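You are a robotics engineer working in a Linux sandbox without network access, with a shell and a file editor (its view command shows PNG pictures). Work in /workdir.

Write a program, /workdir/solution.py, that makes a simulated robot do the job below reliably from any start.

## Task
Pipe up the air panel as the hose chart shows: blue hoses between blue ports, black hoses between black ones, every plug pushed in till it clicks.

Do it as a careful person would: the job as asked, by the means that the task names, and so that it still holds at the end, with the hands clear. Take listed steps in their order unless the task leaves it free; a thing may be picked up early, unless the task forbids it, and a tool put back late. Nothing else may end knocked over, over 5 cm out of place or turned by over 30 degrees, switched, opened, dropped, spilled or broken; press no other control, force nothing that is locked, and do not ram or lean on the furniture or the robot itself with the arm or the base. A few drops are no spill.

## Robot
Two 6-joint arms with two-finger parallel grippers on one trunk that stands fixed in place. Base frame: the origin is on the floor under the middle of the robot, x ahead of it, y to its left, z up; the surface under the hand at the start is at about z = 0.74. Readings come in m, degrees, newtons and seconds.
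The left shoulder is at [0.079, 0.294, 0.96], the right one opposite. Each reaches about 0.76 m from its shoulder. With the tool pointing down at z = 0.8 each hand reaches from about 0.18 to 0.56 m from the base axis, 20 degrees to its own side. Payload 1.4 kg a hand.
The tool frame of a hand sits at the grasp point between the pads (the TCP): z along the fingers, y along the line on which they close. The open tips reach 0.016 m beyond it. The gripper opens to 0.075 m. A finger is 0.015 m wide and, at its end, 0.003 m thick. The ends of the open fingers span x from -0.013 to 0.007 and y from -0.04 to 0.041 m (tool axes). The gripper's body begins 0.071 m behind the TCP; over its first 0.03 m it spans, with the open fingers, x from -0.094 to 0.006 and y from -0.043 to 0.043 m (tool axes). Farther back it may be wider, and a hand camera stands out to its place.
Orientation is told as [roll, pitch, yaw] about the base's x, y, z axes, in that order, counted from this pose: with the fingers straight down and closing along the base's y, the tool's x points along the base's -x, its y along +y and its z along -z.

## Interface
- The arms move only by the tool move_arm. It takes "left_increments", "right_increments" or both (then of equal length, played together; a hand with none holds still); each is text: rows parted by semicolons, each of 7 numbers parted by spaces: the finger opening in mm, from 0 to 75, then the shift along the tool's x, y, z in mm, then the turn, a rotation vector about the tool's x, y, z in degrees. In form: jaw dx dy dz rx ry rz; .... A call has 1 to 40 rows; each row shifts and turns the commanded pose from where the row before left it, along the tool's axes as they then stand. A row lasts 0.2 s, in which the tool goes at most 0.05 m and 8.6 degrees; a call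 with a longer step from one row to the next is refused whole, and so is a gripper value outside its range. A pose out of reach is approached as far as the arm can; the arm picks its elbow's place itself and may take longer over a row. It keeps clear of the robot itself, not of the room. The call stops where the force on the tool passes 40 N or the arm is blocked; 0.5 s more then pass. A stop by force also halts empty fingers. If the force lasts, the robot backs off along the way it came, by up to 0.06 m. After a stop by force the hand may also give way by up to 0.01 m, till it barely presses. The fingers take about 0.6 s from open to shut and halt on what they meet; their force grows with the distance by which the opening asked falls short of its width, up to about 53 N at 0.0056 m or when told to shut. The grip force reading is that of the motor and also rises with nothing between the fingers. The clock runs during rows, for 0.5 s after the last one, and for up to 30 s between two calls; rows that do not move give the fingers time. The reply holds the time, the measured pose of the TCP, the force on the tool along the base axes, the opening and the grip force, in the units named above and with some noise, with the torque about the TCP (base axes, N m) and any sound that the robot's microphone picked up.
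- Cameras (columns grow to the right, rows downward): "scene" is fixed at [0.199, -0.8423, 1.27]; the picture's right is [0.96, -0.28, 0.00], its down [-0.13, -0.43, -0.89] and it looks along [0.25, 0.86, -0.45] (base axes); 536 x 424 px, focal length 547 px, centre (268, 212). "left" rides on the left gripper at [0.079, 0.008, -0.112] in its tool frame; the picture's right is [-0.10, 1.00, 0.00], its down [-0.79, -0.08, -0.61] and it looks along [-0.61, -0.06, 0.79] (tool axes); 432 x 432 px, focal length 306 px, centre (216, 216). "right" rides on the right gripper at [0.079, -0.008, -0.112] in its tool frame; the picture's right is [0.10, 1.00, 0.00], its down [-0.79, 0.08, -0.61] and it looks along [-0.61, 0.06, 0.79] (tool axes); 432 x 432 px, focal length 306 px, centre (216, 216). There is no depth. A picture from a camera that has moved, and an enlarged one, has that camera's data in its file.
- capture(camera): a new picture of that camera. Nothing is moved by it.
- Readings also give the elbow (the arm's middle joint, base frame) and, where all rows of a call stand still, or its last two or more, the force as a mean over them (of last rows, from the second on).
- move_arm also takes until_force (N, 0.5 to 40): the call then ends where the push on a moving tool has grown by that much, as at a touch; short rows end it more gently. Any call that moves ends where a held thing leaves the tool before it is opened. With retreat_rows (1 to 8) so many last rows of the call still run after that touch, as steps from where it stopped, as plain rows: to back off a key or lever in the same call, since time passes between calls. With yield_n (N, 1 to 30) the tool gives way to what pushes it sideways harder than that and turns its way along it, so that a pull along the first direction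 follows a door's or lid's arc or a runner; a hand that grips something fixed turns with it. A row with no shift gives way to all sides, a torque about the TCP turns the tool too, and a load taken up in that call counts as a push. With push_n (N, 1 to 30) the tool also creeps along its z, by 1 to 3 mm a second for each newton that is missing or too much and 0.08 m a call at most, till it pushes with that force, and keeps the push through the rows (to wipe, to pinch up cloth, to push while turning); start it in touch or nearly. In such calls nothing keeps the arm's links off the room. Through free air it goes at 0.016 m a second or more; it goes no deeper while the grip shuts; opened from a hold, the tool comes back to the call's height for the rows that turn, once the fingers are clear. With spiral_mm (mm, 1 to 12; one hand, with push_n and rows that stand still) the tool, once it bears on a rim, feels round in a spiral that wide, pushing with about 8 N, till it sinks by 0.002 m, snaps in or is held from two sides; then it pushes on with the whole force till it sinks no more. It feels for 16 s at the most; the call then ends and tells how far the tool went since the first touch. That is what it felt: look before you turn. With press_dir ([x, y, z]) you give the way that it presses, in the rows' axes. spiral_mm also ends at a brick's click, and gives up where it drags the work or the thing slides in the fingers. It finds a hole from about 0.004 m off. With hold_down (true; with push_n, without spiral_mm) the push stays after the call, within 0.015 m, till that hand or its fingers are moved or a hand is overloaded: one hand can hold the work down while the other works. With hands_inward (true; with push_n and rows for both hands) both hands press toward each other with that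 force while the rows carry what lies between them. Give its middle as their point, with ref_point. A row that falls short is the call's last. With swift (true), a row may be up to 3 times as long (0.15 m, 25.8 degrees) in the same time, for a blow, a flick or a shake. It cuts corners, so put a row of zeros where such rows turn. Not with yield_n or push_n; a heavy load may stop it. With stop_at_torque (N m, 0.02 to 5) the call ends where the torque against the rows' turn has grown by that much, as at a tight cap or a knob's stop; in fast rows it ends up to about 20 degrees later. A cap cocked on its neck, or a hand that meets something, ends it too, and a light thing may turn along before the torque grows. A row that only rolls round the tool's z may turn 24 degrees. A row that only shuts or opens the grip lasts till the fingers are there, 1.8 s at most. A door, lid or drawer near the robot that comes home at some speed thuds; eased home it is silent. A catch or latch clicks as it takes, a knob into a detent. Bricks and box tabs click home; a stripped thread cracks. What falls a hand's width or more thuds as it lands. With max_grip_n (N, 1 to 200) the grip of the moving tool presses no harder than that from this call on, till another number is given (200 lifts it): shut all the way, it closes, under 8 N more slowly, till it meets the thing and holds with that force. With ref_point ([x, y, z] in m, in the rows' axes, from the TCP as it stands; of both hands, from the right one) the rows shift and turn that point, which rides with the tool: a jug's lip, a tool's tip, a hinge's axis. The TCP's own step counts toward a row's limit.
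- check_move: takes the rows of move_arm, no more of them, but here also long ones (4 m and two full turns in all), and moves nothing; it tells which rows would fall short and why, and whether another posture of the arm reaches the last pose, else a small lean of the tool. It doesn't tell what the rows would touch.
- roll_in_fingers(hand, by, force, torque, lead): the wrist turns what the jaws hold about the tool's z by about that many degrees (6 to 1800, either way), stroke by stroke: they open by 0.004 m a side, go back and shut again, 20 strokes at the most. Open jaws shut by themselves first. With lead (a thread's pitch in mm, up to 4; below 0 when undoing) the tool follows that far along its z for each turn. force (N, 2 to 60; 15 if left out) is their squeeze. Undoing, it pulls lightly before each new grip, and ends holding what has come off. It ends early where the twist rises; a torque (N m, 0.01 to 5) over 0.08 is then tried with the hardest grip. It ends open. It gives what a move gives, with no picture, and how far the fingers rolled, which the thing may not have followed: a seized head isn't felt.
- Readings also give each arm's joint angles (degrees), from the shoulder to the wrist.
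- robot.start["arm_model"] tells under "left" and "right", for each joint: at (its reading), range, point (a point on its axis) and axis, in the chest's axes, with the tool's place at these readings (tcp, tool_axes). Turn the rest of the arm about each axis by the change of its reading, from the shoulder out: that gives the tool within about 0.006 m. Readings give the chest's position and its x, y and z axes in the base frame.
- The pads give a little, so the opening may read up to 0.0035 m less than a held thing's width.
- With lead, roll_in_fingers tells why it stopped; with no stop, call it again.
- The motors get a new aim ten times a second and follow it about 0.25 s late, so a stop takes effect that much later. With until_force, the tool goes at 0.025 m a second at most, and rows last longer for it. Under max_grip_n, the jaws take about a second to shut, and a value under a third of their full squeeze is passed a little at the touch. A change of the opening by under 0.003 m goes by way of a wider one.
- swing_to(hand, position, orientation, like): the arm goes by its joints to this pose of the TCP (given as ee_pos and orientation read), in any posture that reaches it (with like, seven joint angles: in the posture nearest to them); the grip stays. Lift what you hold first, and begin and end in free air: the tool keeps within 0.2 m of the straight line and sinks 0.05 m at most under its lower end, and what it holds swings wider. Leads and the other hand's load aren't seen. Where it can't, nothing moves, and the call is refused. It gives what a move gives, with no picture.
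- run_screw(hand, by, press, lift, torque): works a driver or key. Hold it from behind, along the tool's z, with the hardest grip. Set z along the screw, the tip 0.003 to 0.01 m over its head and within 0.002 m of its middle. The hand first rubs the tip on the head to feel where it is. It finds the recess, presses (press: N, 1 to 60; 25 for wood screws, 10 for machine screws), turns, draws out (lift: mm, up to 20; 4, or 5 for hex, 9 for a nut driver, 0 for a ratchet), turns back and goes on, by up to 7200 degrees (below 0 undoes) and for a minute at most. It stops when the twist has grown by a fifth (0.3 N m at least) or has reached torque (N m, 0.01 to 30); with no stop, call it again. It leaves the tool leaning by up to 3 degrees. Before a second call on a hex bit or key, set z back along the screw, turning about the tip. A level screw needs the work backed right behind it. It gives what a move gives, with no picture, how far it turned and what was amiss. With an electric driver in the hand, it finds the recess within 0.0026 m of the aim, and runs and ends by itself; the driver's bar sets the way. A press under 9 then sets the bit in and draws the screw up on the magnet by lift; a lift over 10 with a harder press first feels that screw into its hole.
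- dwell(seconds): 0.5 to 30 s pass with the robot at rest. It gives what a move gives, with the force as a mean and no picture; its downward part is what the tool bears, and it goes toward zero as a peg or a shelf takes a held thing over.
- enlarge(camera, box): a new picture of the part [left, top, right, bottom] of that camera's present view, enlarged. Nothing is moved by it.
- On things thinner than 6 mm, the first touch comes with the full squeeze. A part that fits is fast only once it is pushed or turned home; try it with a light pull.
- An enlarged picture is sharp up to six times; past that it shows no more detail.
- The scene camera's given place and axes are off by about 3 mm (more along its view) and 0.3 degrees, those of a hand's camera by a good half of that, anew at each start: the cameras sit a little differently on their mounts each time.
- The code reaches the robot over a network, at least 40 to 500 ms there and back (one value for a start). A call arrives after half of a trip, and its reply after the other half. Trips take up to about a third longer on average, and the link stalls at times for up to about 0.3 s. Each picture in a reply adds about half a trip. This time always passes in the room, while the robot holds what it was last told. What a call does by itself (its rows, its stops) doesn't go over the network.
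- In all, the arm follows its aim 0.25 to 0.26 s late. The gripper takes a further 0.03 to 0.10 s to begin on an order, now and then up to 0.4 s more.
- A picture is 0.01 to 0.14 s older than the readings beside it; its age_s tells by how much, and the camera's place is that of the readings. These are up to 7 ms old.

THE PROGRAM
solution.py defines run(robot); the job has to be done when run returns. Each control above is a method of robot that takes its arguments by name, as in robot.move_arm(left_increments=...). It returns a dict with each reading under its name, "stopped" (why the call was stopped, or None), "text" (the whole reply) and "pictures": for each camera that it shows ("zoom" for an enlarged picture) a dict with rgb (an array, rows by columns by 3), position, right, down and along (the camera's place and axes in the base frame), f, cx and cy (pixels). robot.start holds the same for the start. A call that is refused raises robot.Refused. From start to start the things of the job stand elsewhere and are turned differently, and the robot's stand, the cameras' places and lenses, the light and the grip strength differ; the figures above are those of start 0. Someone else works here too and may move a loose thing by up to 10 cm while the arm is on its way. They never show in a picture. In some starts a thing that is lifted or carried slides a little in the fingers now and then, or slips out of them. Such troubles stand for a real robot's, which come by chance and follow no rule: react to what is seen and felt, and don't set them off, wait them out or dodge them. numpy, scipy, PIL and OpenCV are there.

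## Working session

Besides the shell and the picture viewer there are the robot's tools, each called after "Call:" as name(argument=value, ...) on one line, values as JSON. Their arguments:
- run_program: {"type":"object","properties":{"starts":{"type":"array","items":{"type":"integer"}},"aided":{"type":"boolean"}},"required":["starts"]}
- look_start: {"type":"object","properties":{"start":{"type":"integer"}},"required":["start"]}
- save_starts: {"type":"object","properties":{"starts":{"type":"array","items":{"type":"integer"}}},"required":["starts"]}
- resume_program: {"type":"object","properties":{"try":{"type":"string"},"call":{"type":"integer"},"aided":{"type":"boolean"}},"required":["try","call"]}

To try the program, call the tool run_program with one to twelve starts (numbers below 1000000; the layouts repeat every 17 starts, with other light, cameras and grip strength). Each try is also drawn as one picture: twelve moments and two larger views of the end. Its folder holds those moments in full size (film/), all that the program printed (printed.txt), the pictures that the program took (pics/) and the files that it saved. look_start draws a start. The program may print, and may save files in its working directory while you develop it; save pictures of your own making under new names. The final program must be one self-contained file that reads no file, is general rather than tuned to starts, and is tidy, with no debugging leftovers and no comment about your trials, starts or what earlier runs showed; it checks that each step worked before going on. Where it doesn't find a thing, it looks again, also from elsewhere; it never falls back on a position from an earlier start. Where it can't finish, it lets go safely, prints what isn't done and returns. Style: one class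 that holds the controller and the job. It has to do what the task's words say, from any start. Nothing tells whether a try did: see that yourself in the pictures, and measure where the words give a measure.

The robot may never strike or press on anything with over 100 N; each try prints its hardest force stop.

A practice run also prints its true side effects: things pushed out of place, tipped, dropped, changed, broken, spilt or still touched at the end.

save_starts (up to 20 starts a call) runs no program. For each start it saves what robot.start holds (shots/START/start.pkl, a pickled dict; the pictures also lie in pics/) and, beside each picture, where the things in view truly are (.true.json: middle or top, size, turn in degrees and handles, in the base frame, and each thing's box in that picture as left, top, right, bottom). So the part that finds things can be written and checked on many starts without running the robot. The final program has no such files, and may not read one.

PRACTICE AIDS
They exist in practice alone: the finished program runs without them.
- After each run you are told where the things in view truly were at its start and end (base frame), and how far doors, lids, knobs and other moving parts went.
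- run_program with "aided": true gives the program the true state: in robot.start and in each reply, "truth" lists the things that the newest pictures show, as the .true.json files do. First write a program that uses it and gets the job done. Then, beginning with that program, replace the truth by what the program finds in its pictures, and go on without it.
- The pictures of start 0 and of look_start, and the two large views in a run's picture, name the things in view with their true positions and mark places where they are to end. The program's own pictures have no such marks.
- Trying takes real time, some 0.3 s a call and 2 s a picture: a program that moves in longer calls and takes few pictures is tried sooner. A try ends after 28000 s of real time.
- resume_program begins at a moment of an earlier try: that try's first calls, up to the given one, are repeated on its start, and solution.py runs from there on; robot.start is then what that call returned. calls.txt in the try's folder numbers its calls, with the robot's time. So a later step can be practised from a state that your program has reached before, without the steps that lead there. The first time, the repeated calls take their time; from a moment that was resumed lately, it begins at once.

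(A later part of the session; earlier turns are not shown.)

```bash
cd /workdir; cat dev/p0_head.py dev/p0_init.py dev/p8_main.py
```

```text
"""Pipe up the air panel as its hose chart shows.

The arms first calibrate themselves on the panel's ports and read the chart.  For each hose one
hand takes a plug from the table and lifts it till the other plug hangs free; the other hand takes
that one in the air.  Then each hand guides its plug into its port by camera and pushes it home.
"""
import collections
import itertools

import cv2
import numpy as np
from scipy.ndimage import gaussian_filter1d
from scipy.optimize import least_squares
from scipy.spatial.transform import Rotation

MM = 0.001
UP = np.array([0.0, 0.0, 1.0])
HANDS = ("left", "right")
SIDE = {"left": 1, "right": -1}
OTHER = {"left": "right", "right": "left"}
COLOURS = ("blue", "black")

# The ports from the middle of the valve row: valves 1 to 3, then the cylinders, blue before black.
PORTS = MM * np.array([[0, 85, 0], [0, 51, 0], [0, 17, 0], [0, -17, 0], [0, -51, 0], [0, -85, 0],
                       [80, 105, 0], [125, 105, 0], [80, 0, 0], [125, 0, 0], [80, -105, 0], [125, -105, 0]])
PORT_NAMES = [f"{part} {colour}" for part in ("VALVE 1", "VALVE 2", "VALVE 3", "STOPPER", "FEED", "EJECT")
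              for colour in COLOURS]
PORT_HEIGHT = 0.0555
RING_RADIUS, COLLAR_RADIUS, COLLAR_DEPTH, NECK_RADIUS = 0.00385, 0.0092, 0.0043, 0.0079

# The same ports as dots on the chart: to the left of its middle, and up from its lower edge.
CHART_DOTS = MM * np.array([[110, 55], [66, 55], [22, 55], [-22, 55], [-66, 55], [-110, 55],
                            [135, 179], [135, 214], [0, 179], [0, 214], [-135, 179], [-135, 214]])
CHART_HALF_WIDTH, CHART_HEIGHT, CHART_LEAN = 0.215, 0.305, np.radians(30)
CHART_JOG = 0.036       # a black line leaves its cylinder's dot sideways by this much

# A plug, measured back from the end of its brass tip.
TIP_RADIUS, TIP_LENGTH, BODY_RADIUS, BODY_END, PLUG_LENGTH = 0.003, 0.011, 0.0065, 0.037, 0.044
GRIP_AT = 0.026
HOSE_LENGTH, HOSE_RADIUS, HOSE_BEND = 0.354, 0.002, 0.032
HOSE_SPAN = 0.31        # the farthest that a hose's two plugs are taken apart
ARCH_FOOT, ARCH_TOP = 0.06, 0.21        # a fitted hose bends from this far over its ports and stays under that

# The joints: how stiff their motors hold (N m a radian), and how far an aim leads before friction lets go.
STIFFNESS = np.array([300, 420, 250, 28, 15, 15])
STICK = np.radians([0.03, 0.2, 0.08, 0.45, 0.5, 0.45])

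# The hand, in its tool frame.
PAD = np.array([0.0, 0.0, 0.012])
CAMERA = np.array([0.079, 0.0, -0.112])
CLEAR_VIEW = np.array([-0.36, 0.0, 0.933])      # where the camera looks past the fingers
PICK_LEAN = 38          # a plug taken with this lean stands upright when the hand leans 52 the other way
TAKE_LEAN = -60         # flat enough for a hanging hose to pass the gripper's body
FAIR_GRASP = 0.5        # under this merit a hose is rather laid out anew than taken as it lies
HOVER = 0.04            # the hand looks at a lying plug from this far over its grasp
HANG_HEIGHT = 0.16      # a hanging plug is taken this far over the table
# Where a hand looks for lying plugs, from the middle of the valve row: ahead, and to its own side.
SURVEY_SPOTS = ((0, 0.22), (0.17, 0.2), (-0.08, 0.12), (0.19, 0.13), (0, 0.33), (0.2, 0.32), (-0.08, 0.02))

# Balls that cover the hand: place, radius and the jaw with which they move; the fingertips come first.
HAND_BALLS = np.array([[x * MM, side * y * MM, z * MM, radius * MM, side * moves] for x, y, z, radius, moves in (
    (1, 2, 11, 5, 1), (-4, 4, -2, 11, 1), (-12, 8, -22, 17, 1), (-10, 12, -50, 20, 1), (-42, 12, -52, 18, 1),
    (-16, 30, -88, 24, 0), (-70, 30, -88, 24, 0), (-43, 4, -125, 32, 0), (40, 4, -125, 12, 0), (85, 8, -120, 15, 0))
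    for side in (-1, 1)])
TIP_BALLS = 6
# Balls along the arm, as blends of the joints' places.
ARM_BALLS = np.array([(1 - share) * np.eye(6)[k] + share * np.eye(6)[k + 1] for k, share in (
    (1, 0.6), (2, 0), (2, 0.25), (2, 0.5), (2, 0.75), (3, 0), (4, 0), (4, 1))])
BALL_RADII = np.r_[HAND_BALLS[:, 3], MM * np.array([42, 48, 52, 48, 44, 42, 38, 36])]
PANEL_BOX = ([-0.048, -0.146, -1], [0.162, 0.146, -0.016])
TRUNK_BOXES = (([-1, -0.45, 0], [0.168, 0.45, 0.858]), ([-1, -0.128, 0], [0.068, 0.128, 2]))
SHOULDER_RADIUS = 0.052

# How a lying plug can be taken: a merit up to 1, the hand's way (see plan_grasp), and whether room is tight.
Grasp = collections.namedtuple("Grasp", "merit way tip axis crowded", defaults=[None] * 4)


class Setback(Exception):
    """A step didn't work; the job looks at how things stand and goes on from there."""


def unit(v):
    v = np.asarray(v, float)
    return v / (np.linalg.norm(v, axis=-1, keepdims=True) + 1e-12)


def turn(vector):
    return Rotation.from_rotvec(np.reshape(vector, (-1, 3))).as_matrix().reshape(np.shape(vector) + (3,))


def turn_of(matrix):
    return Rotation.from_matrix(matrix).as_rotvec()


def apply(matrices, vectors):
    return np.einsum("...ij,...j->...i", matrices, vectors)


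def angle(a, b):
    return np.degrees(np.arccos(np.clip(np.sum(unit(a) * unit(b), -1), -1, 1)))


def heading(v):
    return np.degrees(np.arctan2(v[..., 1], v[..., 0]))


def level(degrees):
    radians = np.radians(degrees)
    return np.stack([np.cos(radians), np.sin(radians), np.zeros_like(radians)], -1)


def count_near(point, others, distance=0.015):
    return sum(np.linalg.norm(point - other) < distance for other in others)


def grid(*ranges):
    return [values.ravel() for values in np.meshgrid(*ranges, indexing="ij")]


def tool_axes(yaw, lean, bank=0.0):
    """Fingers down and yawed, banked about the level x, and leaning toward the camera's side (degrees)."""
    angles = np.stack(np.broadcast_arrays(yaw, bank, lean), -1) + [0.0, 0.0, 180.0]
    return Rotation.from_euler("ZXY", angles.reshape(-1, 3), degrees=True).as_matrix().reshape(angles.shape + (3,))


def chart_axes(yaw):
    """To the chart's left, up along its face, and out of it."""
    return turn(yaw * UP) @ turn([0, CHART_LEAN, 0]) @ [[0, 0, -1], [1, 0, 0], [0, 1, 0]]


def project(view, points):
    seen = (np.asarray(points) - view["position"]) @ view["axes"]
    return view["centre"] + view["f"] * seen[..., :2] / np.maximum(seen[..., 2:], 1e-3)


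def rays(view, pixels):
    flat = (np.asarray(pixels) - view["centre"]) / view["f"]
    return unit(flat @ view["axes"][:, :2].T + view["axes"][:, 2])


def on_plane(view, pixels, point, normal=UP):
    ray = rays(view, pixels)
    return view["position"] + ray * (((point - view["position"]) @ normal) / (ray @ normal))[..., None]


def inside(view, pixels, border=0):
    return np.all((pixels >= border) & (pixels <= np.array(view["rgb"].shape[1::-1]) - border), -1)


def past_fingers(view, pixels):
    return pixels[..., 1] < view["centre"][1] - 0.17 * view["f"]


def shifted(view, twist):
    return dict(view, position=view["position"] + twist[:3], axes=turn(twist[3:]) @ view["axes"])


def sample(image, pixels):
    flat = (pixels.reshape(-1, 2) - 0.5).astype(np.float32)
    padded = np.pad(flat, ((0, -len(flat) % 1024), (0, 0))).reshape(-1, 1024, 2)
    values = cv2.remap(image, padded, None, cv2.INTER_LINEAR).reshape(-1, *image.shape[2:])
    return values[:len(flat)].reshape(pixels.shape[:-1] + image.shape[2:])


def tint(rgb, colour):
    """How surely each pixel is blue, black or brass, from 0 to 1."""
    red, green, blue = np.moveaxis(rgb, -1, 0)
    if colour == "blue":
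        value = ((blue - (red + green) / 2) / (rgb.mean(-1) + 30) - 0.15) / 0.35
    elif colour == "black":
        value = (0.58 - rgb.max(-1) / max(np.percentile(rgb.max(-1), 85), 90)) / 0.22
        value = np.minimum(value, 1 - tint(rgb, "blue"))
    else:
        yellow = np.minimum(red, green)
        value = ((yellow - blue) / (yellow + 20) - 0.17) / 0.17
    return np.clip(value, 0, 1).astype(np.float32)


def brass_spots(view):
    """The pixels at the middles of a picture's brass patches, largest first."""
    size = max(3, int(view["f"] / 100) | 1)
    mask = cv2.morphologyEx((tint(view["rgb"], "brass") > 0.5) * np.uint8(1), cv2.MORPH_CLOSE, np.ones((size, size)))
    _, _, stats, middles = cv2.connectedComponentsWithStats(mask)
    areas = stats[1:, cv2.CC_STAT_AREA]
    return middles[1:][np.argsort(-areas)[:np.sum(areas >= 8 * (view["f"] / 300) ** 2)]] + 0.5


class AirPanelJob:
    # Where the calibrated errors lie in self.errors, after the four of the panel's pose.  An arm has
    # six for its joints, and a shift and a turn each for its camera and for its foot.
    SLOTS = {"scene": slice(4, 10), "left": slice(10, 28), "right": slice(28, 46)}

    def __init__(self, robot):
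        self.robot = robot
        self.state = dict(robot.start)
        chest = np.array(self.state["chest position"])
        self.arms = {hand: self.read_arm(self.state["arm_model"][hand], chest) for hand in HANDS}
        self.first_reading = {hand: self.reading(hand) for hand in HANDS}
        self.command = dict(self.first_reading)
        self.aim = {hand: self.joints(hand) for hand in HANDS}
        self.lead = {hand: np.zeros(6) for hand in HANDS}       # how far each aim leads its joint, within STICK
        self.jaws = {hand: 75.0 for hand in HANDS}
        self.errors, self.sightings = np.zeros(46), []
        self.panel_guess = np.array([0.42, 0.0, 0.74 + PORT_HEIGHT, 0.0])
        self.chart = None                               # the middle of its lower edge and its axes
        self.held = {hand: None for hand in HANDS}      # a held plug's tip and axis in the tool frame
        self.tip_distances = {hand: [] for hand in HANDS}       # from the hand's camera, as clear looks told
        self.pairs, self.seated, self.clicks, self.setbacks = [], set(), 0, 0
        self.lying, self.misses = [], []                # tips seen on the table, and those that eluded the fingers
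        self.tries = [0] * len(PORTS)                   # how often a plug was aimed at each port
        self.just_laid_out = False
        self.in_doubt = False                           # whether the seated plugs need looking over
        self.takes_left = 0                             # tries at a hanging plug before the hose is put down again

    # ---------------------------------------------------------------- the job

    def step(self, pair):
        """Do the next thing that this hose needs."""
        colour = COLOURS[pair[0] % 2]
        free = sorted((port for port in pair if port not in self.seated), key=lambda port: -PORTS[port, 1])
        holders = [hand for hand in HANDS if self.held[hand]]
        self.check_grip(*holders)
        awkward = [hand for hand in holders if not self.sits_well(hand) and (len(free) == 2 or self.setbacks > 3)]
        if not holders:
            self.fetch(colour)
        elif len(holders) == 1 and (awkward or self.takes_left <= 0):
            self.lay_down(holders[0])
        elif len(holders) < len(free):
            self.take_hanging(holders[0], colour)
        elif awkward:
            self.hand_over(awkward[0])
        else:
            targets = dict(zip(holders, free))
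            yaws = self.bring_to_ports(targets)
            for hand, port in targets.items():
                self.seat(hand, port, yaws[hand])

    def back_off(self):
        """After a setback, let go of what is seated or badly caught and draw the hands out of the way."""
        rises = {}
        for hand in filter(self.held.get, HANDS):
            tip = self.held_plug(hand)[0]
            if count_near(tip + TIP_LENGTH * UP, self.ports()[list(self.seated)]):
                self.held[hand] = None
            elif count_near(tip, self.ports() + 0.03 * UP, 0.045):
                rises[hand] = (self.panel[2] + ARCH_TOP - 0.01 - tip[2]) * UP
        for hand in HANDS:
            if not self.held[hand] and not self.parked(hand):
                self.let_go(hand)
                self.park(hand)
        if rises:
            self.play({hand: self.line(hand, rise) for hand, rise in rises.items()}, 0.015)

    def persist(self, name, step, done):
        """Repeat a step till its work is done, recovering from setbacks; tells whether it got done."""
        self.setbacks, action = 0, step
        for _ in range(40):
            if action is step and done() or self.setbacks > 11:
                break
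            try:
                action()
                action = step
            except Setback as setback:
                print(f"{name}: {setback}")
                self.setbacks += 1
                action = self.back_off if action is step else step
        return done()

    def prepare(self):
        """Find the panel and learn the hoses from the chart, to be fitted from the middle outward."""
        self.find_panel()
        self.calibrate()
        self.pairs = sorted(self.read_chart(), key=lambda pair: (abs(PORTS[pair[1], 1]), PORTS[pair[1], 1], -pair[1]))

    def check_ports(self):
        """Look the panel over from four sides, and strike off the ports whose mouths show."""
        ports, mouths = self.ports(), []
        for hand in HANDS:
            for yaw in (-15, -65):
                view = self.look_at(hand, ports.mean(0), 0.38, yaw * SIDE[hand], -10, radius=0.14)
                mouths += [port for port in self.seated
                           if view and self.port_middle(view, ports[port], port % 2 == 0, 0.006) is not None]
            self.park(hand)
        self.seated -= {port for port in mouths if mouths.count(port) > 1}
        self.in_doubt = False

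    def fit_hoses(self):
        """Fit one hose after another, with a few turns to spare for plugs that come out again."""
        for _ in range(len(self.pairs) + 3):
            to_fit = [pair for pair in self.pairs if not self.seated.issuperset(pair)]
            if not to_fit:
                return
            pair = to_fit[0]
            if not self.persist(PORT_NAMES[pair[1]], lambda: self.step(pair), lambda: self.seated.issuperset(pair)):
                return
            self.in_doubt |= len(to_fit) == 1
            self.persist("checking the panel", self.check_ports, lambda: not self.in_doubt)

    def clear_hands(self):
        """Put down what is still held and go to rest."""
        for hand in filter(self.held.get, HANDS):
            if self.setbacks < 3:
                self.lay_down(hand)
            else:
                self.let_go(hand)
        self.park(*HANDS)

    def hands_clear(self):
        return self.parked(*HANDS) and not any(self.held.values())

    def run(self):
        self.persist("getting ready", self.prepare, lambda: self.pairs)
        self.fit_hoses()
        self.persist("clearing the hands", self.clear_hands, self.hands_clear)
        missing = [name for port, name in enumerate(PORT_NAMES) if port not in self.seated]
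        print("Not piped up: " + ", ".join(missing) if missing else "All twelve plugs have clicked in.")


def run(robot):
    AirPanelJob(robot).run()
```

```bash
cd /workdir; cat dev/p2_move.py dev/p7_seat.py
```

```text
    # ---------------------------------------------------------------- keeping clear

    def balls(self, hand, joints):
        """The centres of the balls that cover a hand and its arm."""
        place, tool, points, _ = self.true_chain(hand, joints)
        local = HAND_BALLS[:, :3] + np.outer(HAND_BALLS[:, 4], [0, MM * max(self.jaws[hand], 13) / 2, 0])
        return np.concatenate([place[..., None, :] + local @ np.swapaxes(tool, -1, -2), ARM_BALLS @ points], -2)

    def room(self, points):
        """How far these points are from the table, the panel, the seated plugs, the chart and the trunk."""
        def from_box(local, low, high):
            beyond = np.maximum(low - local, local - high)
            return np.linalg.norm(np.maximum(beyond, 0), axis=-1) + np.minimum(beyond.max(-1), 0)

        on_panel = (points - self.panel[:3]) @ turn(self.panel[3] * UP)
        foot, axes = self.chart or self.likely_chart()
        gaps = [points[..., 2] - self.table, from_box(on_panel, *PANEL_BOX),
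                from_box((points - foot) @ axes, [-CHART_HALF_WIDTH, 0, -0.3], [CHART_HALF_WIDTH, CHART_HEIGHT, 0]),
                *(from_box(points, *box) for box in TRUNK_BOXES)]
        beside = np.linalg.norm(on_panel[..., None, :2] - PORTS[:, :2], axis=-1) - COLLAR_RADIUS
        above = on_panel[..., 2:] - [0.05 * (port in self.seated) for port in range(len(PORTS))]
        gaps.append(np.hypot(np.maximum(beside, 0), np.maximum(above, 0)).min(-1))
        return np.min(gaps, 0)

    def clearance(self, hand, joints, other_joints=None, tips=True):
        """The least gap between an arm and anything else, the other arm included."""
        mine = self.balls(hand, joints)
        theirs = self.balls(OTHER[hand], self.aim[OTHER[hand]] if other_joints is None else other_joints)
        apart = np.linalg.norm(mine[..., None, :] - theirs[..., None, :, :], axis=-1) - BALL_RADII
        shoulder = np.linalg.norm(mine - self.arms[hand]["points"][1], axis=-1) - SHOULDER_RADIUS
        shoulder[..., len(HAND_BALLS):] = 1
        gaps = np.min([self.room(mine), apart.min(-1), shoulder], 0) - BALL_RADII
        return gaps[..., 0 if tips else TIP_BALLS:].min(-1)

    def hose_gap(self, hand, joints):
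        """How far an arm keeps from wherever the fitted hoses may stand."""
        balls, feet = self.balls(hand, joints), self.ports() + ARCH_FOOT * UP
        gap = np.ones(balls.shape[:-1])
        for pair in filter(self.seated.issuperset, self.pairs):
            by_way_of = np.linalg.norm(balls[..., None, :] - feet[list(pair)], axis=-1).sum(-1)
            gap = np.minimum(gap, (by_way_of - HOSE_SPAN) / 2)
        return (gap - BALL_RADII).min(-1)

    def hose_slack(self, joints):
        """How much farther the ends of the held hose could part with the arms at these joints."""
        ends = [self.ports()[port] + ARCH_FOOT * UP for port in self.half_fitted()]
        for hand in filter(self.held.get, HANDS):
            (place, tool, _, _), (tip, axis) = self.true_chain(hand, joints.get(hand, self.aim[hand])), self.held[hand]
            ends.append(place + tool @ (tip - (TIP_LENGTH + ARCH_FOOT) * axis))
        return HOSE_SPAN - np.linalg.norm(ends[0] - ends[1], axis=-1) if len(ends) == 2 else 1.0

    def rate(self, hand, places, tools, gap=0.03, hoses=False, **how):
        """The joints for these poses, and a rating: 1 with room to spare, under 0 where it can't be done."""
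        joints, margin = self.solve(hand, places, tools)
        rating = np.minimum(np.minimum((margin - 3) / 12, self.clearance(hand, joints, **how) / gap), 1)
        return joints, np.minimum(rating, 0.5 + self.hose_gap(hand, joints) / 0.06) if hoses else rating

    # ---------------------------------------------------------------- moving

    def call(self, control, **arguments):
        reply = getattr(self.robot, control)(**arguments)
        self.state.update(reply)
        self.clicks += "snap" in str(reply.get("heard"))
        self.in_doubt |= "pop" in str(reply.get("heard"))
        return reply

    def rows(self, hand, joints):
        lines = []
        for aim, place, tool in zip(joints, *self.chain(hand, joints)[:2]):
            last_place, last_tool = self.command[hand]
            row = [self.jaws[hand], *((place - last_place) @ last_tool / MM), *np.degrees(turn_of(last_tool.T @ tool))]
            lines.append(" ".join(f"{value:.4f}" for value in row))
            self.lead[hand] = np.clip(self.lead[hand] + aim - self.aim[hand], -STICK, STICK)
            self.aim[hand], self.command[hand] = aim, (place, tool)
        return "; ".join(lines)

    def play(self, paths, step=0.04, rest=1):
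        """Follow joint paths of equal length, gently at both ends."""
        effort = 1e-6
        for hand, path in paths.items():
            places, tools = self.chain(hand, path)[:2]
            turns = np.linalg.norm(turn_of(tools[1:] @ np.swapaxes(tools[:-1], 1, 2)), axis=1)
            effort = np.max(np.broadcast_arrays(effort, np.linalg.norm(np.diff(places, axis=0), axis=1) / step,
                                                np.degrees(turns) / 7.5, abs(np.diff(path, axis=0)).max(1) / 0.15), 0)
        done = np.r_[0, np.cumsum(effort)]
        count = int(1.3 * done[-1]) + 1
        share = np.r_[np.arange(1, count + 1) / count, np.ones(rest)]
        share = share - 0.25 * np.sin(2 * np.pi * share) / (2 * np.pi)
        paths = {hand: np.column_stack([np.interp(share * done[-1], done, joint) for joint in path.T])
                 for hand, path in paths.items()}
        for first in range(0, len(share), 40):
            self.send({hand: path[first:first + 40] for hand, path in paths.items()})

    def send(self, aims):
        """Play one call's rows.  If it ends early, the command leads the arm as before, or after a stop not at all."""
        leads = {hand: self.aim[hand] - self.joints(hand) for hand in aims}
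        try:
            reply = self.call("move_arm", **{hand + "_increments": self.rows(hand, aims[hand]) for hand in aims})
            trouble = "hand out of reach" in reply["text"] and "out of reach"
            if reply["stopped"]:
                trouble, leads = reply["stopped"], dict.fromkeys(aims, 0.0)
        except self.robot.Refused:
            trouble = "refused"
        if trouble:
            for hand, lead in leads.items():
                self.aim[hand] = self.joints(hand) + lead
                self.command[hand] = self.chain(hand, self.aim[hand])[:2]
            raise Setback("a move was " + trouble)

    def travel(self, goals, step=0.04):
        """Take one or both arms to these joint angles, on a curve that keeps clear of everything."""
        share, random = np.linspace(0, 1, 25)[:, None], np.random.RandomState(self.setbacks)
        size = min(1, max(np.linalg.norm(goal - self.aim[hand]) for hand, goal in goals.items()))

        def shortfall(gaps, enough, slope=0.2 * size):
            wanted = np.minimum(gaps[:, :1] + slope * share.T, gaps[:, -1:] + slope * (1 - share.T))
            return np.maximum(np.minimum(wanted, enough) - gaps, 0).max(1)

        for hand, goal in goals.items():
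            low, high = self.arms[hand]["range"].T
            if np.any((goal < low) | (goal > high)):
                raise Setback("a pose is out of reach")
        best = {hand: np.zeros(6) for hand in goals}
        for spread in (0, 0.4, 0.3, 0.2, 0.12, 0.08):
            sizes = size * spread * np.linspace(0, 1, 40 if spread else 1)[:, None, None]
            bows = {hand: best[hand] + sizes * random.normal(size=(len(sizes), 1, 6)) * [1, 1, 1, 1, 0.6, 0]
                    for hand in goals}
            paths = {hand: self.aim[hand] + share * (goal - self.aim[hand]) + 4 * share * (1 - share) * bows[hand]
                     for hand, goal in goals.items()}
            gaps = np.min([self.clearance(hand, paths[hand], paths.get(OTHER[hand])) for hand in goals], 0)
            slack = self.hose_slack(paths) + 0 * gaps
            lack = shortfall(gaps, 0.06) + 2 * shortfall(slack, 0.13)
            for hand, path in paths.items():
                (low, high), points = self.arms[hand]["range"].T, self.chain(hand, path)[2]
                lack += np.maximum(np.maximum(low + 0.03 - path, path - high + 0.03), 0).max((1, 2))
                lack += 0.7 * shortfall(self.hose_gap(hand, path), 0.04)
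                # With its wrist straight over its foot, the arm can't follow a path.
                lack += shortfall(np.linalg.norm((points[..., 4, :] - points[..., 0, :])[..., :2], axis=-1), 0.13)
            k = np.argmin(lack + 0.02 * sum(np.linalg.norm(bow[:, 0], axis=1) for bow in bows.values()))
            best = {hand: bows[hand][k, 0] for hand in goals}
            if lack[k] < 0.003:
                break
        if max(shortfall(gaps, 0.01, 0)[k], shortfall(slack, 0.05, 0)[k]) > 0.005:
            raise Setback("there is no clear way for the arm")
        self.play({hand: path[k] for hand, path in paths.items()}, step)
        for hand in goals:
            self.settle(hand)

    def settle(self, hand):
        """In free air the arm comes to rest where it is told to, so its reading corrects the reckoned command."""
        (place, tool), (read_place, read_tool) = self.command[hand], self.reading(hand)
        shift, rotation = read_place - place, turn_of(read_tool @ tool.T)
        shift, rotation = shift - np.clip(0.6 * shift, -0.005, 0.005), rotation - np.clip(0.6 * rotation, -0.02, 0.02)
        self.command[hand] = place + shift, turn(rotation) @ tool

    def bears_down(self, hand):
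        return self.state[hand + "_ft_force"][2] > 11 or self.reading(hand)[0][2] - self.command[hand][0][2] > 0.011

    def half_fitted(self):
        """The ports that hold one end of a hose whose other end isn't seated."""
        return [port for pair in self.pairs for port in pair if self.seated.intersection(pair) == {port}]

    def aimed(self, hand):
        return self.true_chain(hand, self.aim[hand])[:2]

    def line(self, hand, shift, rotation=np.zeros(3), strain=np.zeros(6)):
        """The joints' aims that shift and turn the hand in a straight line, with friction allowed for."""
        place, tool = self.aimed(hand)
        share = np.linspace(0, 1, 12)[:, None]
        path, margin = self.solve(hand, place + share * shift, turn(share * rotation) @ tool)
        if margin[-1] < min(margin[0], 0) - 1 or abs(np.diff(path, axis=0)).max() > 0.5:
            raise Setback("a pose is out of reach")
        change = path[-1] - path[0] + strain
        slack = (STICK * np.sign(change) - self.lead[hand]) * np.minimum(abs(change) / (0.4 * STICK), 1) ** 2
        return path + self.aim[hand] - path[0] + share * strain + np.minimum(6 * share, 1) * slack

    def glide(self, hand, shift, step=0.02, **how):
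        self.play({hand: self.line(hand, shift, **how)}, step)

    def reach(self, hand, place, tool, within=0.001, step=0.02):
        """Go straight to a true pose, making up for the lag that the motors tell."""
        for gain in (1, 0.9, 0.8):
            now, axes = self.pose(hand)
            shift, rotation = place - now, turn_of(tool @ axes.T)
            if gain < 1 and self.bears_down(hand):
                shift[2] = max(shift[2], 0)
            if np.linalg.norm(shift) < within and np.linalg.norm(rotation) < 0.03:
                break
            self.glide(hand, gain * shift, step, rotation=gain * rotation)

    def lower(self, hand, height):
        """Ease the hand down to this height, or till it rests lightly on something."""
        for _ in range(8):
            left = self.pose(hand)[0][2] - height
            if left < 0.0005 or self.bears_down(hand):
                break
            self.glide(hand, -min(left + 0.001, 0.0025) * UP, 0.002)
        if self.state[hand + "_ft_force"][2] > 18:
            self.glide(hand, 0.0015 * UP, 0.002)

    def withdraw(self, hand, distance, ways):
        """Move the hand straight along the first of these directions that has room, or else less far."""
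        (place, tool), lengths = self.aimed(hand), np.linspace(0.02, distance, 7)[:, None]
        shifts = lengths[..., None] * unit(ways)
        ratings = self.rate(hand, place + shifts, np.broadcast_to(tool, shifts.shape + (3,)), 0.015, tips=False)[1]
        merit = np.minimum(np.minimum.accumulate(ratings), 0.6) + 2.5 * lengths - 0.03 * np.arange(len(ways))
        if merit.max() > -0.2:
            self.glide(hand, shifts.reshape(-1, 3)[merit.argmax()], 0.015)

    def set_jaws(self, hand, opening, rest=1):
        self.jaws[hand] = opening
        self.play({hand: np.array([self.aim[hand]] * 2)}, rest=rest)

    def look_at(self, hand, point, distance, yaw, lean, radius=None):
        """A picture, or a close-up, of this point from about this yaw and lean of the hand, or None."""
        off_yaw, off_lean, factor = grid(np.arange(-165, 166, 15), np.arange(-40, 31, 10), [1, 0.8, 1.25])
        tools = tool_axes(yaw + off_yaw, lean + off_lean)
        places = point - apply(tools, distance * factor[:, None] * CLEAR_VIEW + CAMERA)
        joints, rating = self.rate(hand, places, tools, 0.05, hoses=True)
        best = np.argmax(rating - abs(off_yaw) / 300 - abs(off_lean) / 100 - abs(factor - 1) - 5 * (rating < 0.2))
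        if rating[best] < 0.2:
            return None
        self.travel({hand: joints[best]})
        return self.close_up(hand, point, radius) if radius else self.capture(hand)

    def rest_joints(self, hand):
        return self.solve(hand, np.array([0.3, 0.36 * SIDE[hand], 1.04]), tool_axes(0, -15))[0]

    def parked(self, *hands):
        return all(abs(self.rest_joints(hand) - self.aim[hand]).max() < 0.01 for hand in hands)

    def park(self, *hands):
        if not self.parked(*hands):
            self.travel({hand: self.rest_joints(hand) for hand in hands})

    # ---------------------------------------------------------------- seating a plug

    def upright(self, hand, point, yaw):
        """The pose that stands the held plug upright with its tip at this point."""
        tip, axis = self.held[hand]
        tools = self.lined_up(tool_axes(yaw, PICK_LEAN - 90), axis, -UP)
        return point - tools @ tip, tools

    def plan_seating(self, hand, port):
        """Yaws for seating a plug in this port, with the joints to wait over it and their merits."""
        yaws, top = SIDE[hand] * np.arange(-110, 31, 7), self.ports()[port]
        away = self.rest_joints(OTHER[hand])
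        joints, merit = self.rate(hand, *self.upright(hand, top + 0.05 * UP, yaws), other_joints=away)
        merit = np.minimum(merit, (self.solve(hand, *self.upright(hand, top + ARCH_TOP * UP, yaws))[1] - 3) / 6)
        down = self.rate(hand, *self.upright(hand, top - TIP_LENGTH * UP, yaws), 0.02, other_joints=away, tips=False)[1]
        merit = np.minimum(merit, down)
        for other in self.ports()[list(self.seated)]:
            behind = np.clip((top - other) @ level(yaws).T, 0, 0.16)[:, None]
            merit = np.minimum(merit, np.linalg.norm(top - behind * level(yaws) - other, axis=1) / 0.03)
        return yaws, joints, merit - abs(SIDE[hand] * yaws + (50, 50, 20, 80)[self.tries[port] % 4]) / 200

    def bring_to_ports(self, targets):
        """Carry the held plugs over the fitted hoses and down to their ports; gives each hand's yaw."""
        plans = {hand: self.plan_seating(hand, port) for hand, port in targets.items()}
        if len(plans) == 2:
            (_, left, left_merit), (_, right, right_merit) = plans["left"], plans["right"]
            apart = self.clearance("left", np.broadcast_to(left[:, None], (len(left), *right.shape)), right)
            merit = np.minimum(np.minimum.outer(left_merit, right_merit), apart / 0.02)
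            merit = merit + 0.2 * np.add.outer(left_merit, right_merit)
            picks = dict(zip(HANDS, np.unravel_index(merit.argmax(), merit.shape)))
        else:
            picks = {hand: plan[2].argmax() for hand, plan in plans.items()}
        yaws = {hand: plans[hand][0][k] for hand, k in picks.items()}
        above = {hand: self.upright(hand, self.ports()[targets[hand]] + ARCH_TOP * UP, yaws[hand]) for hand in targets}
        self.travel({hand: self.solve(hand, *above[hand])[0] for hand in targets}, 0.02)
        self.check_grip(*targets)
        for hand, port in targets.items():
            self.measure_held(hand, COLOURS[port % 2], slants=np.arange(-36, 49, 12) if self.tries[port] else (0,))
        self.play({hand: self.line(hand, (0.05 - ARCH_TOP) * UP) for hand in targets}, 0.02)
        self.check_grip(*targets)
        return yaws

    def line_up(self, hand, port, yaw, offset):
        """Guide the plug's tip by camera till it stands just over the port; gives the point aimed at."""
        colour, tops = COLOURS[port % 2], [self.ports()[port]]
        top = tops[0]
        self.measure_held(hand, colour)
        for look, height in enumerate((0.018, 0.007, 0.007, 0.012, 0.007, 0.007)):
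            self.reach(hand, *self.upright(hand, top + offset + height * UP, yaw), step=0.012)
            self.check_grip(hand)
            view = self.close_up(hand, top + (0.008 + height / 2) * UP, 0.026 + height / 2)
            seen = self.fit_port(view, top)
            if seen is not None:
                # A look tells the port's direction well but its distance poorly, so that is averaged.
                tops.append(seen)
                ray = unit(seen - view["position"])
                top = seen + ray * (ray @ (np.mean(tops, axis=0) - seen))
            sure = self.measure_held(hand, colour, view) and len(tops) > 1 or look > 3
            if sure and height < 0.01 and np.linalg.norm((self.held_plug(hand)[0] - top - offset)[:2]) < 0.0013:
                break
        if len(tops) == 1 and self.tries[port] < 5:
            raise Setback(f"the port {PORT_NAMES[port]} isn't to be seen")
        return top + offset

    def press(self, hand, force, shift):
        """Add a force straight down through the plug's tip, by the joints' aims, while the hand shifts."""
        _, _, points, axes = self.true_chain(hand, self.joints(hand))
        strain = force * (np.cross(self.held_plug(hand)[0] - points, axes) @ UP) / STIFFNESS
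        self.glide(hand, shift, 0.005, strain=strain)

    def push_home(self, hand, port, top):
        """Lower the plug into the port and press harder and harder till it clicks, then a little more."""
        clicks = self.clicks
        self.glide(hand, top - 0.005 * UP - self.held_plug(hand)[0], step=0.004)
        slack, depth = self.aim[hand] - self.joints(hand), self.held_plug(hand)[0][2]
        try:
            for force in (6, 5, 4, 4, 4, 3):
                tip, clicked = self.held_plug(hand)[0], self.clicks > clicks
                self.press(hand, 2 if clicked else force, 0.7 * (top - tip) * [1, 1, 0] + (tip[2] - depth) * UP)
                depth = tip[2]
                if clicked:
                    break
        finally:
            if self.clicks > clicks:
                self.seated.add(port)
            self.play({hand: np.array([self.aim[hand], self.joints(hand) + slack])}, step=0.01)

    def seat(self, hand, port, yaw):
        ahead = (0, 0, -0.002, 0.002, -0.004)[self.tries[port] % 5]
        self.tries[port] += 1
        self.push_home(hand, port, self.line_up(hand, port, yaw, ahead * level(yaw)))
        if port not in self.seated:
            self.glide(hand, 0.02 * UP, 0.005)
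            raise Setback(f"the plug doesn't click into {PORT_NAMES[port]}")
        self.let_go(hand, 0.1)
        rise = self.panel[2] + ARCH_TOP - self.pose(hand)[0][2]
        self.withdraw(hand, rise, UP + np.outer([0, -0.2, 0.1], level(yaw)))
        self.park(hand)
```

```bash
cd /workdir; cat tmp/lg.sh; tmp/lg.sh 038_start3416 120 215 | cut -c1-260
```

```text
#!/bin/bash
# lg.sh run a b [calls]: log lines between two call numbers
f=$(ls -d /workdir/runs/$1*| head -1)
if [ -n "$4" ]; then awk -v a=$2 -v b=$3 '$1>=a && $1<=b && $3=="move_arm"' $f/calls.log | sed 's/move_arm //; s/  */ /g' | cut -c1-170
else awk -v a=$2 -v b=$3 -F'[# ]' '/^#/{n=$2} n>=a && n<=b' $f/log.txt | sed 's/array//g; s/  */ /g' | cut -c1-150; fi
#124 t212 grip left c [0.479 0.15 0.746] err [-8.3 2.7 -1. ] tilt 90/90 w 0.0117
#126 t215 held left True 1 tip [20.4 -1.7 29.5] ang 37.8 side -0.0 out 26.8 off 1.3 c [0.481 0.151 0.783] err [-3.1 2.3 -1.2] tilt 90/89
#126 t215 STEP (0, 8) held ['left'] seated [1, 9]
#126 t215 meeting [0.307 0.159 0.899] holder [0.307 0.205 1.264] yaw -0 bend 81
#132 t239 hanging c [0.298 0.157 0.907] err [-1. 2.3 1. ] tilt 2/2 moved [-8. -0.9 11.6]
#134 t243 hanging c [0.296 0.155 0.907] err [-1.6 1.1 0.6] tilt 2/2 moved [-1.7 -2.4 -0.4]
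#137 t247 hanging c [0.299 0.153 0.907] err [ 0.6 -1.4 1. ] tilt 2/2 moved [ 2.2 -2.4 0.3]
#138 t249 grip right c [0.299 0.153 0.907] err [ 1.6 -2.4 1. ] tilt 2/2 w 0.0116
#139 t249 held right True 1 tip [24.1 1.5 23.3] ang 30.5 side 0.0 out 26.4 off -2.5 c [0.296 0.154 0.907] err [-0.6 -1.4 1.1] tilt 2/2
#139 t249 STEP (0, 8) held ['left', 'right'] seated [1, 9]
#141 t257 held left True 2 tip [20. -0.1 29.2] ang 38.2 side 0.0 out 26.3 off 1.2 c [0.352 0.016 1.031] err [-1.7 -3.2 -1.3] tilt 2/2
#142 t257 held right True 2 tip [24.1 1. 23.5] ang 30.4 side 0.0 out 26.6 off -2.3 c [ 0.427 -0.071 1.029] err [-1. -1.4 -2.3] tilt 0/1
#143 t261 at ports {'left': 0, 'right': 8} {'left': -47, 'right': 12}
#144 t261 held left True 3 tip [19.5 -0. 28.9] ang 38.0 side 0.0 out 25.8 off 1.3 c [0.351 0.015 0.87 ] err [-2.3 -1. -1.5] tilt 1/1
#148 t266 port (([0.3456, 0.0148, 0.7948]), ([-1.1, 1.1, -0.1]))
#148 t266 held left True 4 tip [20.5 0.1 29.2] ang 37.5 side 0.0 out 26.7 off 1.2 c [0.347 0.015 0.834] err [-4. -1.1 -1.9] tilt 1/1
#152 t269 port (([0.3453, 0.0148, 0.7955]), ([-0.6, 0.4, 0.9]))
#152 t269 held left True 5 tip [19.5 -0.2 29.6] ang 37.8 side 0.0 out 26.2 off 2.0 c [0.348 0.014 0.825] err [-3.2 -2.1 -0.9] tilt 1/1
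#156 t273 port (([0.3454, 0.0151, 0.7953]), ([-0.3, 0.8, -0. ]))
#156 t273 held left True 6 tip [19.7 -0.4 29.6] ang 37.7 side 0.0 out 26.4 off 1.9 c [0.345 0.015 0.824] err [-2.8 -1.3 -1.3] tilt 0/1
#161 t282 !! move_arm None snap
#162 t284 !! move_arm stopped in row 4 (left hand): the force on the tool passed its limit at 42 N (the readings are from after the stop); the command
FEED blue: a move was stopped in row 4 (left hand): the force on the tool passed its limit at 42 N (the readings are from after the stop); the command
#167 t298 !! move_arm None pop
#167 t298 STEP (0, 8) held ['right'] seated [0, 1, 9]
#169 t300 held right True 3 tip [24. 0.4 23. ] ang 30.6 side 0.0 out 26.2 off -2.7 c [ 0.423 -0.073 1.023] err [ 0.2 -3.5 -1.7] tilt 1/1
#170 t303 at ports {'right': 8} {'right': 12}
#171 t303 held right True 4 tip [23.2 0.8 23.5] ang 30.8 side 0.0 out 25.8 off -2.0 c [ 0.421 -0.076 0.864] err [-2.9 -2.7 -0.7] tilt 1/1
#174 t306 port (([ 0.4275, -0.0723, 0.7963]), ([ 1. , -1. , 1.4]))
#174 t306 held right True 5 tip [24. 1. 23.4] ang 30.4 side -0.0 out 26.4 off -2.3 c [ 0.427 -0.071 0.835] err [-2.5 -2.2 -0.3] tilt 0/0
#177 t309 port (([ 0.4266, -0.0731, 0.7961]), ([-0.8, -0.7, -0.2]))
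#177 t309 held right True 6 tip [23.9 0.9 23.7] ang 30.6 side 0.0 out 26.5 off -2.1 c [ 0.428 -0.072 0.826] err [-2. -3.2 -0.2] tilt 0/1
#181 t313 port (([ 0.4259, -0.0715, 0.7963]), ([-1.2, 1.4, 0.3]))
#181 t313 held right True 7 tip [24.2 1. 23.5] ang 31.2 side 0.0 out 26.6 off -2.7 c [ 0.426 -0.074 0.824] err [-3.2 -1.9 0.2] tilt 1/1
#184 t316 port (([ 0.4271, -0.0717, 0.7963]), ([ 0.7, -0.4, 0.1]))
#184 t316 held right True 8 tip [24. 0.6 23.2] ang 30.5 side 0.0 out 26.4 off -2.5 c [ 0.427 -0.071 0.831] err [-3.1 -1.4 -0.1] tilt 1/0
#188 t319 port (([ 0.4261, -0.0722, 0.7957]), ([-0.7, -0.4, -0.6]))
#188 t319 held right True 9 tip [23.9 1. 23.4] ang 30.5 side 0.0 out 26.4 off -2.3 c [ 0.427 -0.071 0.825] err [-3. -2.4 -1. ] tilt 0/0
#192 t327 !! move_arm None snap
#195 t330 pushed right True calls 7 gap [0.4 0.7 7.4] true miss (ahead,left) [-1.3 0.5] tilt 0
#209 t366 CHECK from 199 struck {0} mouths [(201, ([0.347, 0.014, 0.795])), (203, ([0.347, 0.014, 0.795])), (206, ([0.347, 0.014, 0.795]))]
#209 t366 STEP (0, 8) held [] seated [1, 8, 9]
```

```bash
cd /workdir; tmp/lg.sh 038_start3416 150 170 c; awk '$1>=157 && $1<=167' runs/038_start3416/full.log | cut -c1-700 | head -40
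```

```text
150 268.3 | l [0.339 0.023 0.835] lag [-3.3 0.8 -1.9] F [-0.4, 1.3, 2.6] w 11.7 
151 269.4 | l [0.34 0.022 0.836] lag [-2.8 1.6 -1.9] F [-1.9, 2.8, -0.1] w 11.7 
153 270.9 | l [0.339 0.021 0.838] lag [ 0. -0.6 0. ] F [0.3, -1.0, -3.2] w 11.7 
154 272.1 | l [0.337 0.024 0.835] lag [ 0.1 -1.4 2.8] F [1.8, -1.6, -1.1] w 11.7 
155 273.2 | l [0.338 0.023 0.835] lag [-2.7 1.6 -1.1] F [-0.8, 1.1, 2.1] w 11.7 
157 275.5 | l [0.339 0.022 0.825] lag [-1.6 -0.4 0.7] F [-3.4, 2.8, 6.2] w 11.7 
158 277.4 | l [0.338 0.023 0.823] lag [ 7.4 -9. 12.4] F [0.1, 0.2, 7.1] w 11.7 
159 279.1 | l [0.337 0.023 0.821] lag [ 12.6 -15.6 19.3] F [-1.9, 1.5, 6.3] w 11.7 
160 280.7 | l [0.337 0.024 0.816] lag [ 17.2 -20.3 24.2] F [-0.4, 0.2, 11.3] w 11.7 
161 282.4 | l [0.336 0.025 0.812] lag [ 20.7 -24.1 30.3] F [-6.9, 6.5, 22.8] w 11.7 snap
162 284.0 | l [0.34 0.022 0.815] lag [ 22.5 -25.5 37.7] F [-10.2, 9.9, 19.7] w 11.7 
163 285.1 | l [0.341 0.022 0.814] lag [-0.4 0.1 0.1] F [-12.8, 11.9, 23.4] w 11.7 
164 287.9 | l [0.341 0.021 0.817] lag [-0.7 -0.6 2.3] F [-0.2, 0.3, -0.4] w 27.6 
165 289.9 | l [0.312 0.053 0.839] lag [-0.1 0.9 -4.3] F [3.1, -3.4, -3.9] w 27.6 
166 294.5 | l [0.3 0.359 1.038] lag [ 0.5 -0.8 -2. ] F [-1.2, -1.5, -3.4] w 27.6 
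167 298.2 | r [ 0.417 -0.074 1.028] lag [-1.7 -0.5 -4.8] F [-0.4, -0.4, -4.7] w 11.6 pop
168 299.6 | r [ 0.416 -0.074 1.034] lag [-2.8 -0.4 -3.9] F [0.8, 1.1, -0.6] w 11.6 
170 303.1 | r [ 0.413 -0.078 0.874] lag [-5.1 -4.2 -1.7] F [-0.9, -0.4, 4.2] w 11.6 
159 t: 279.1
160 t: 280.7
161 t: 282.4
162 t: 284.0
```

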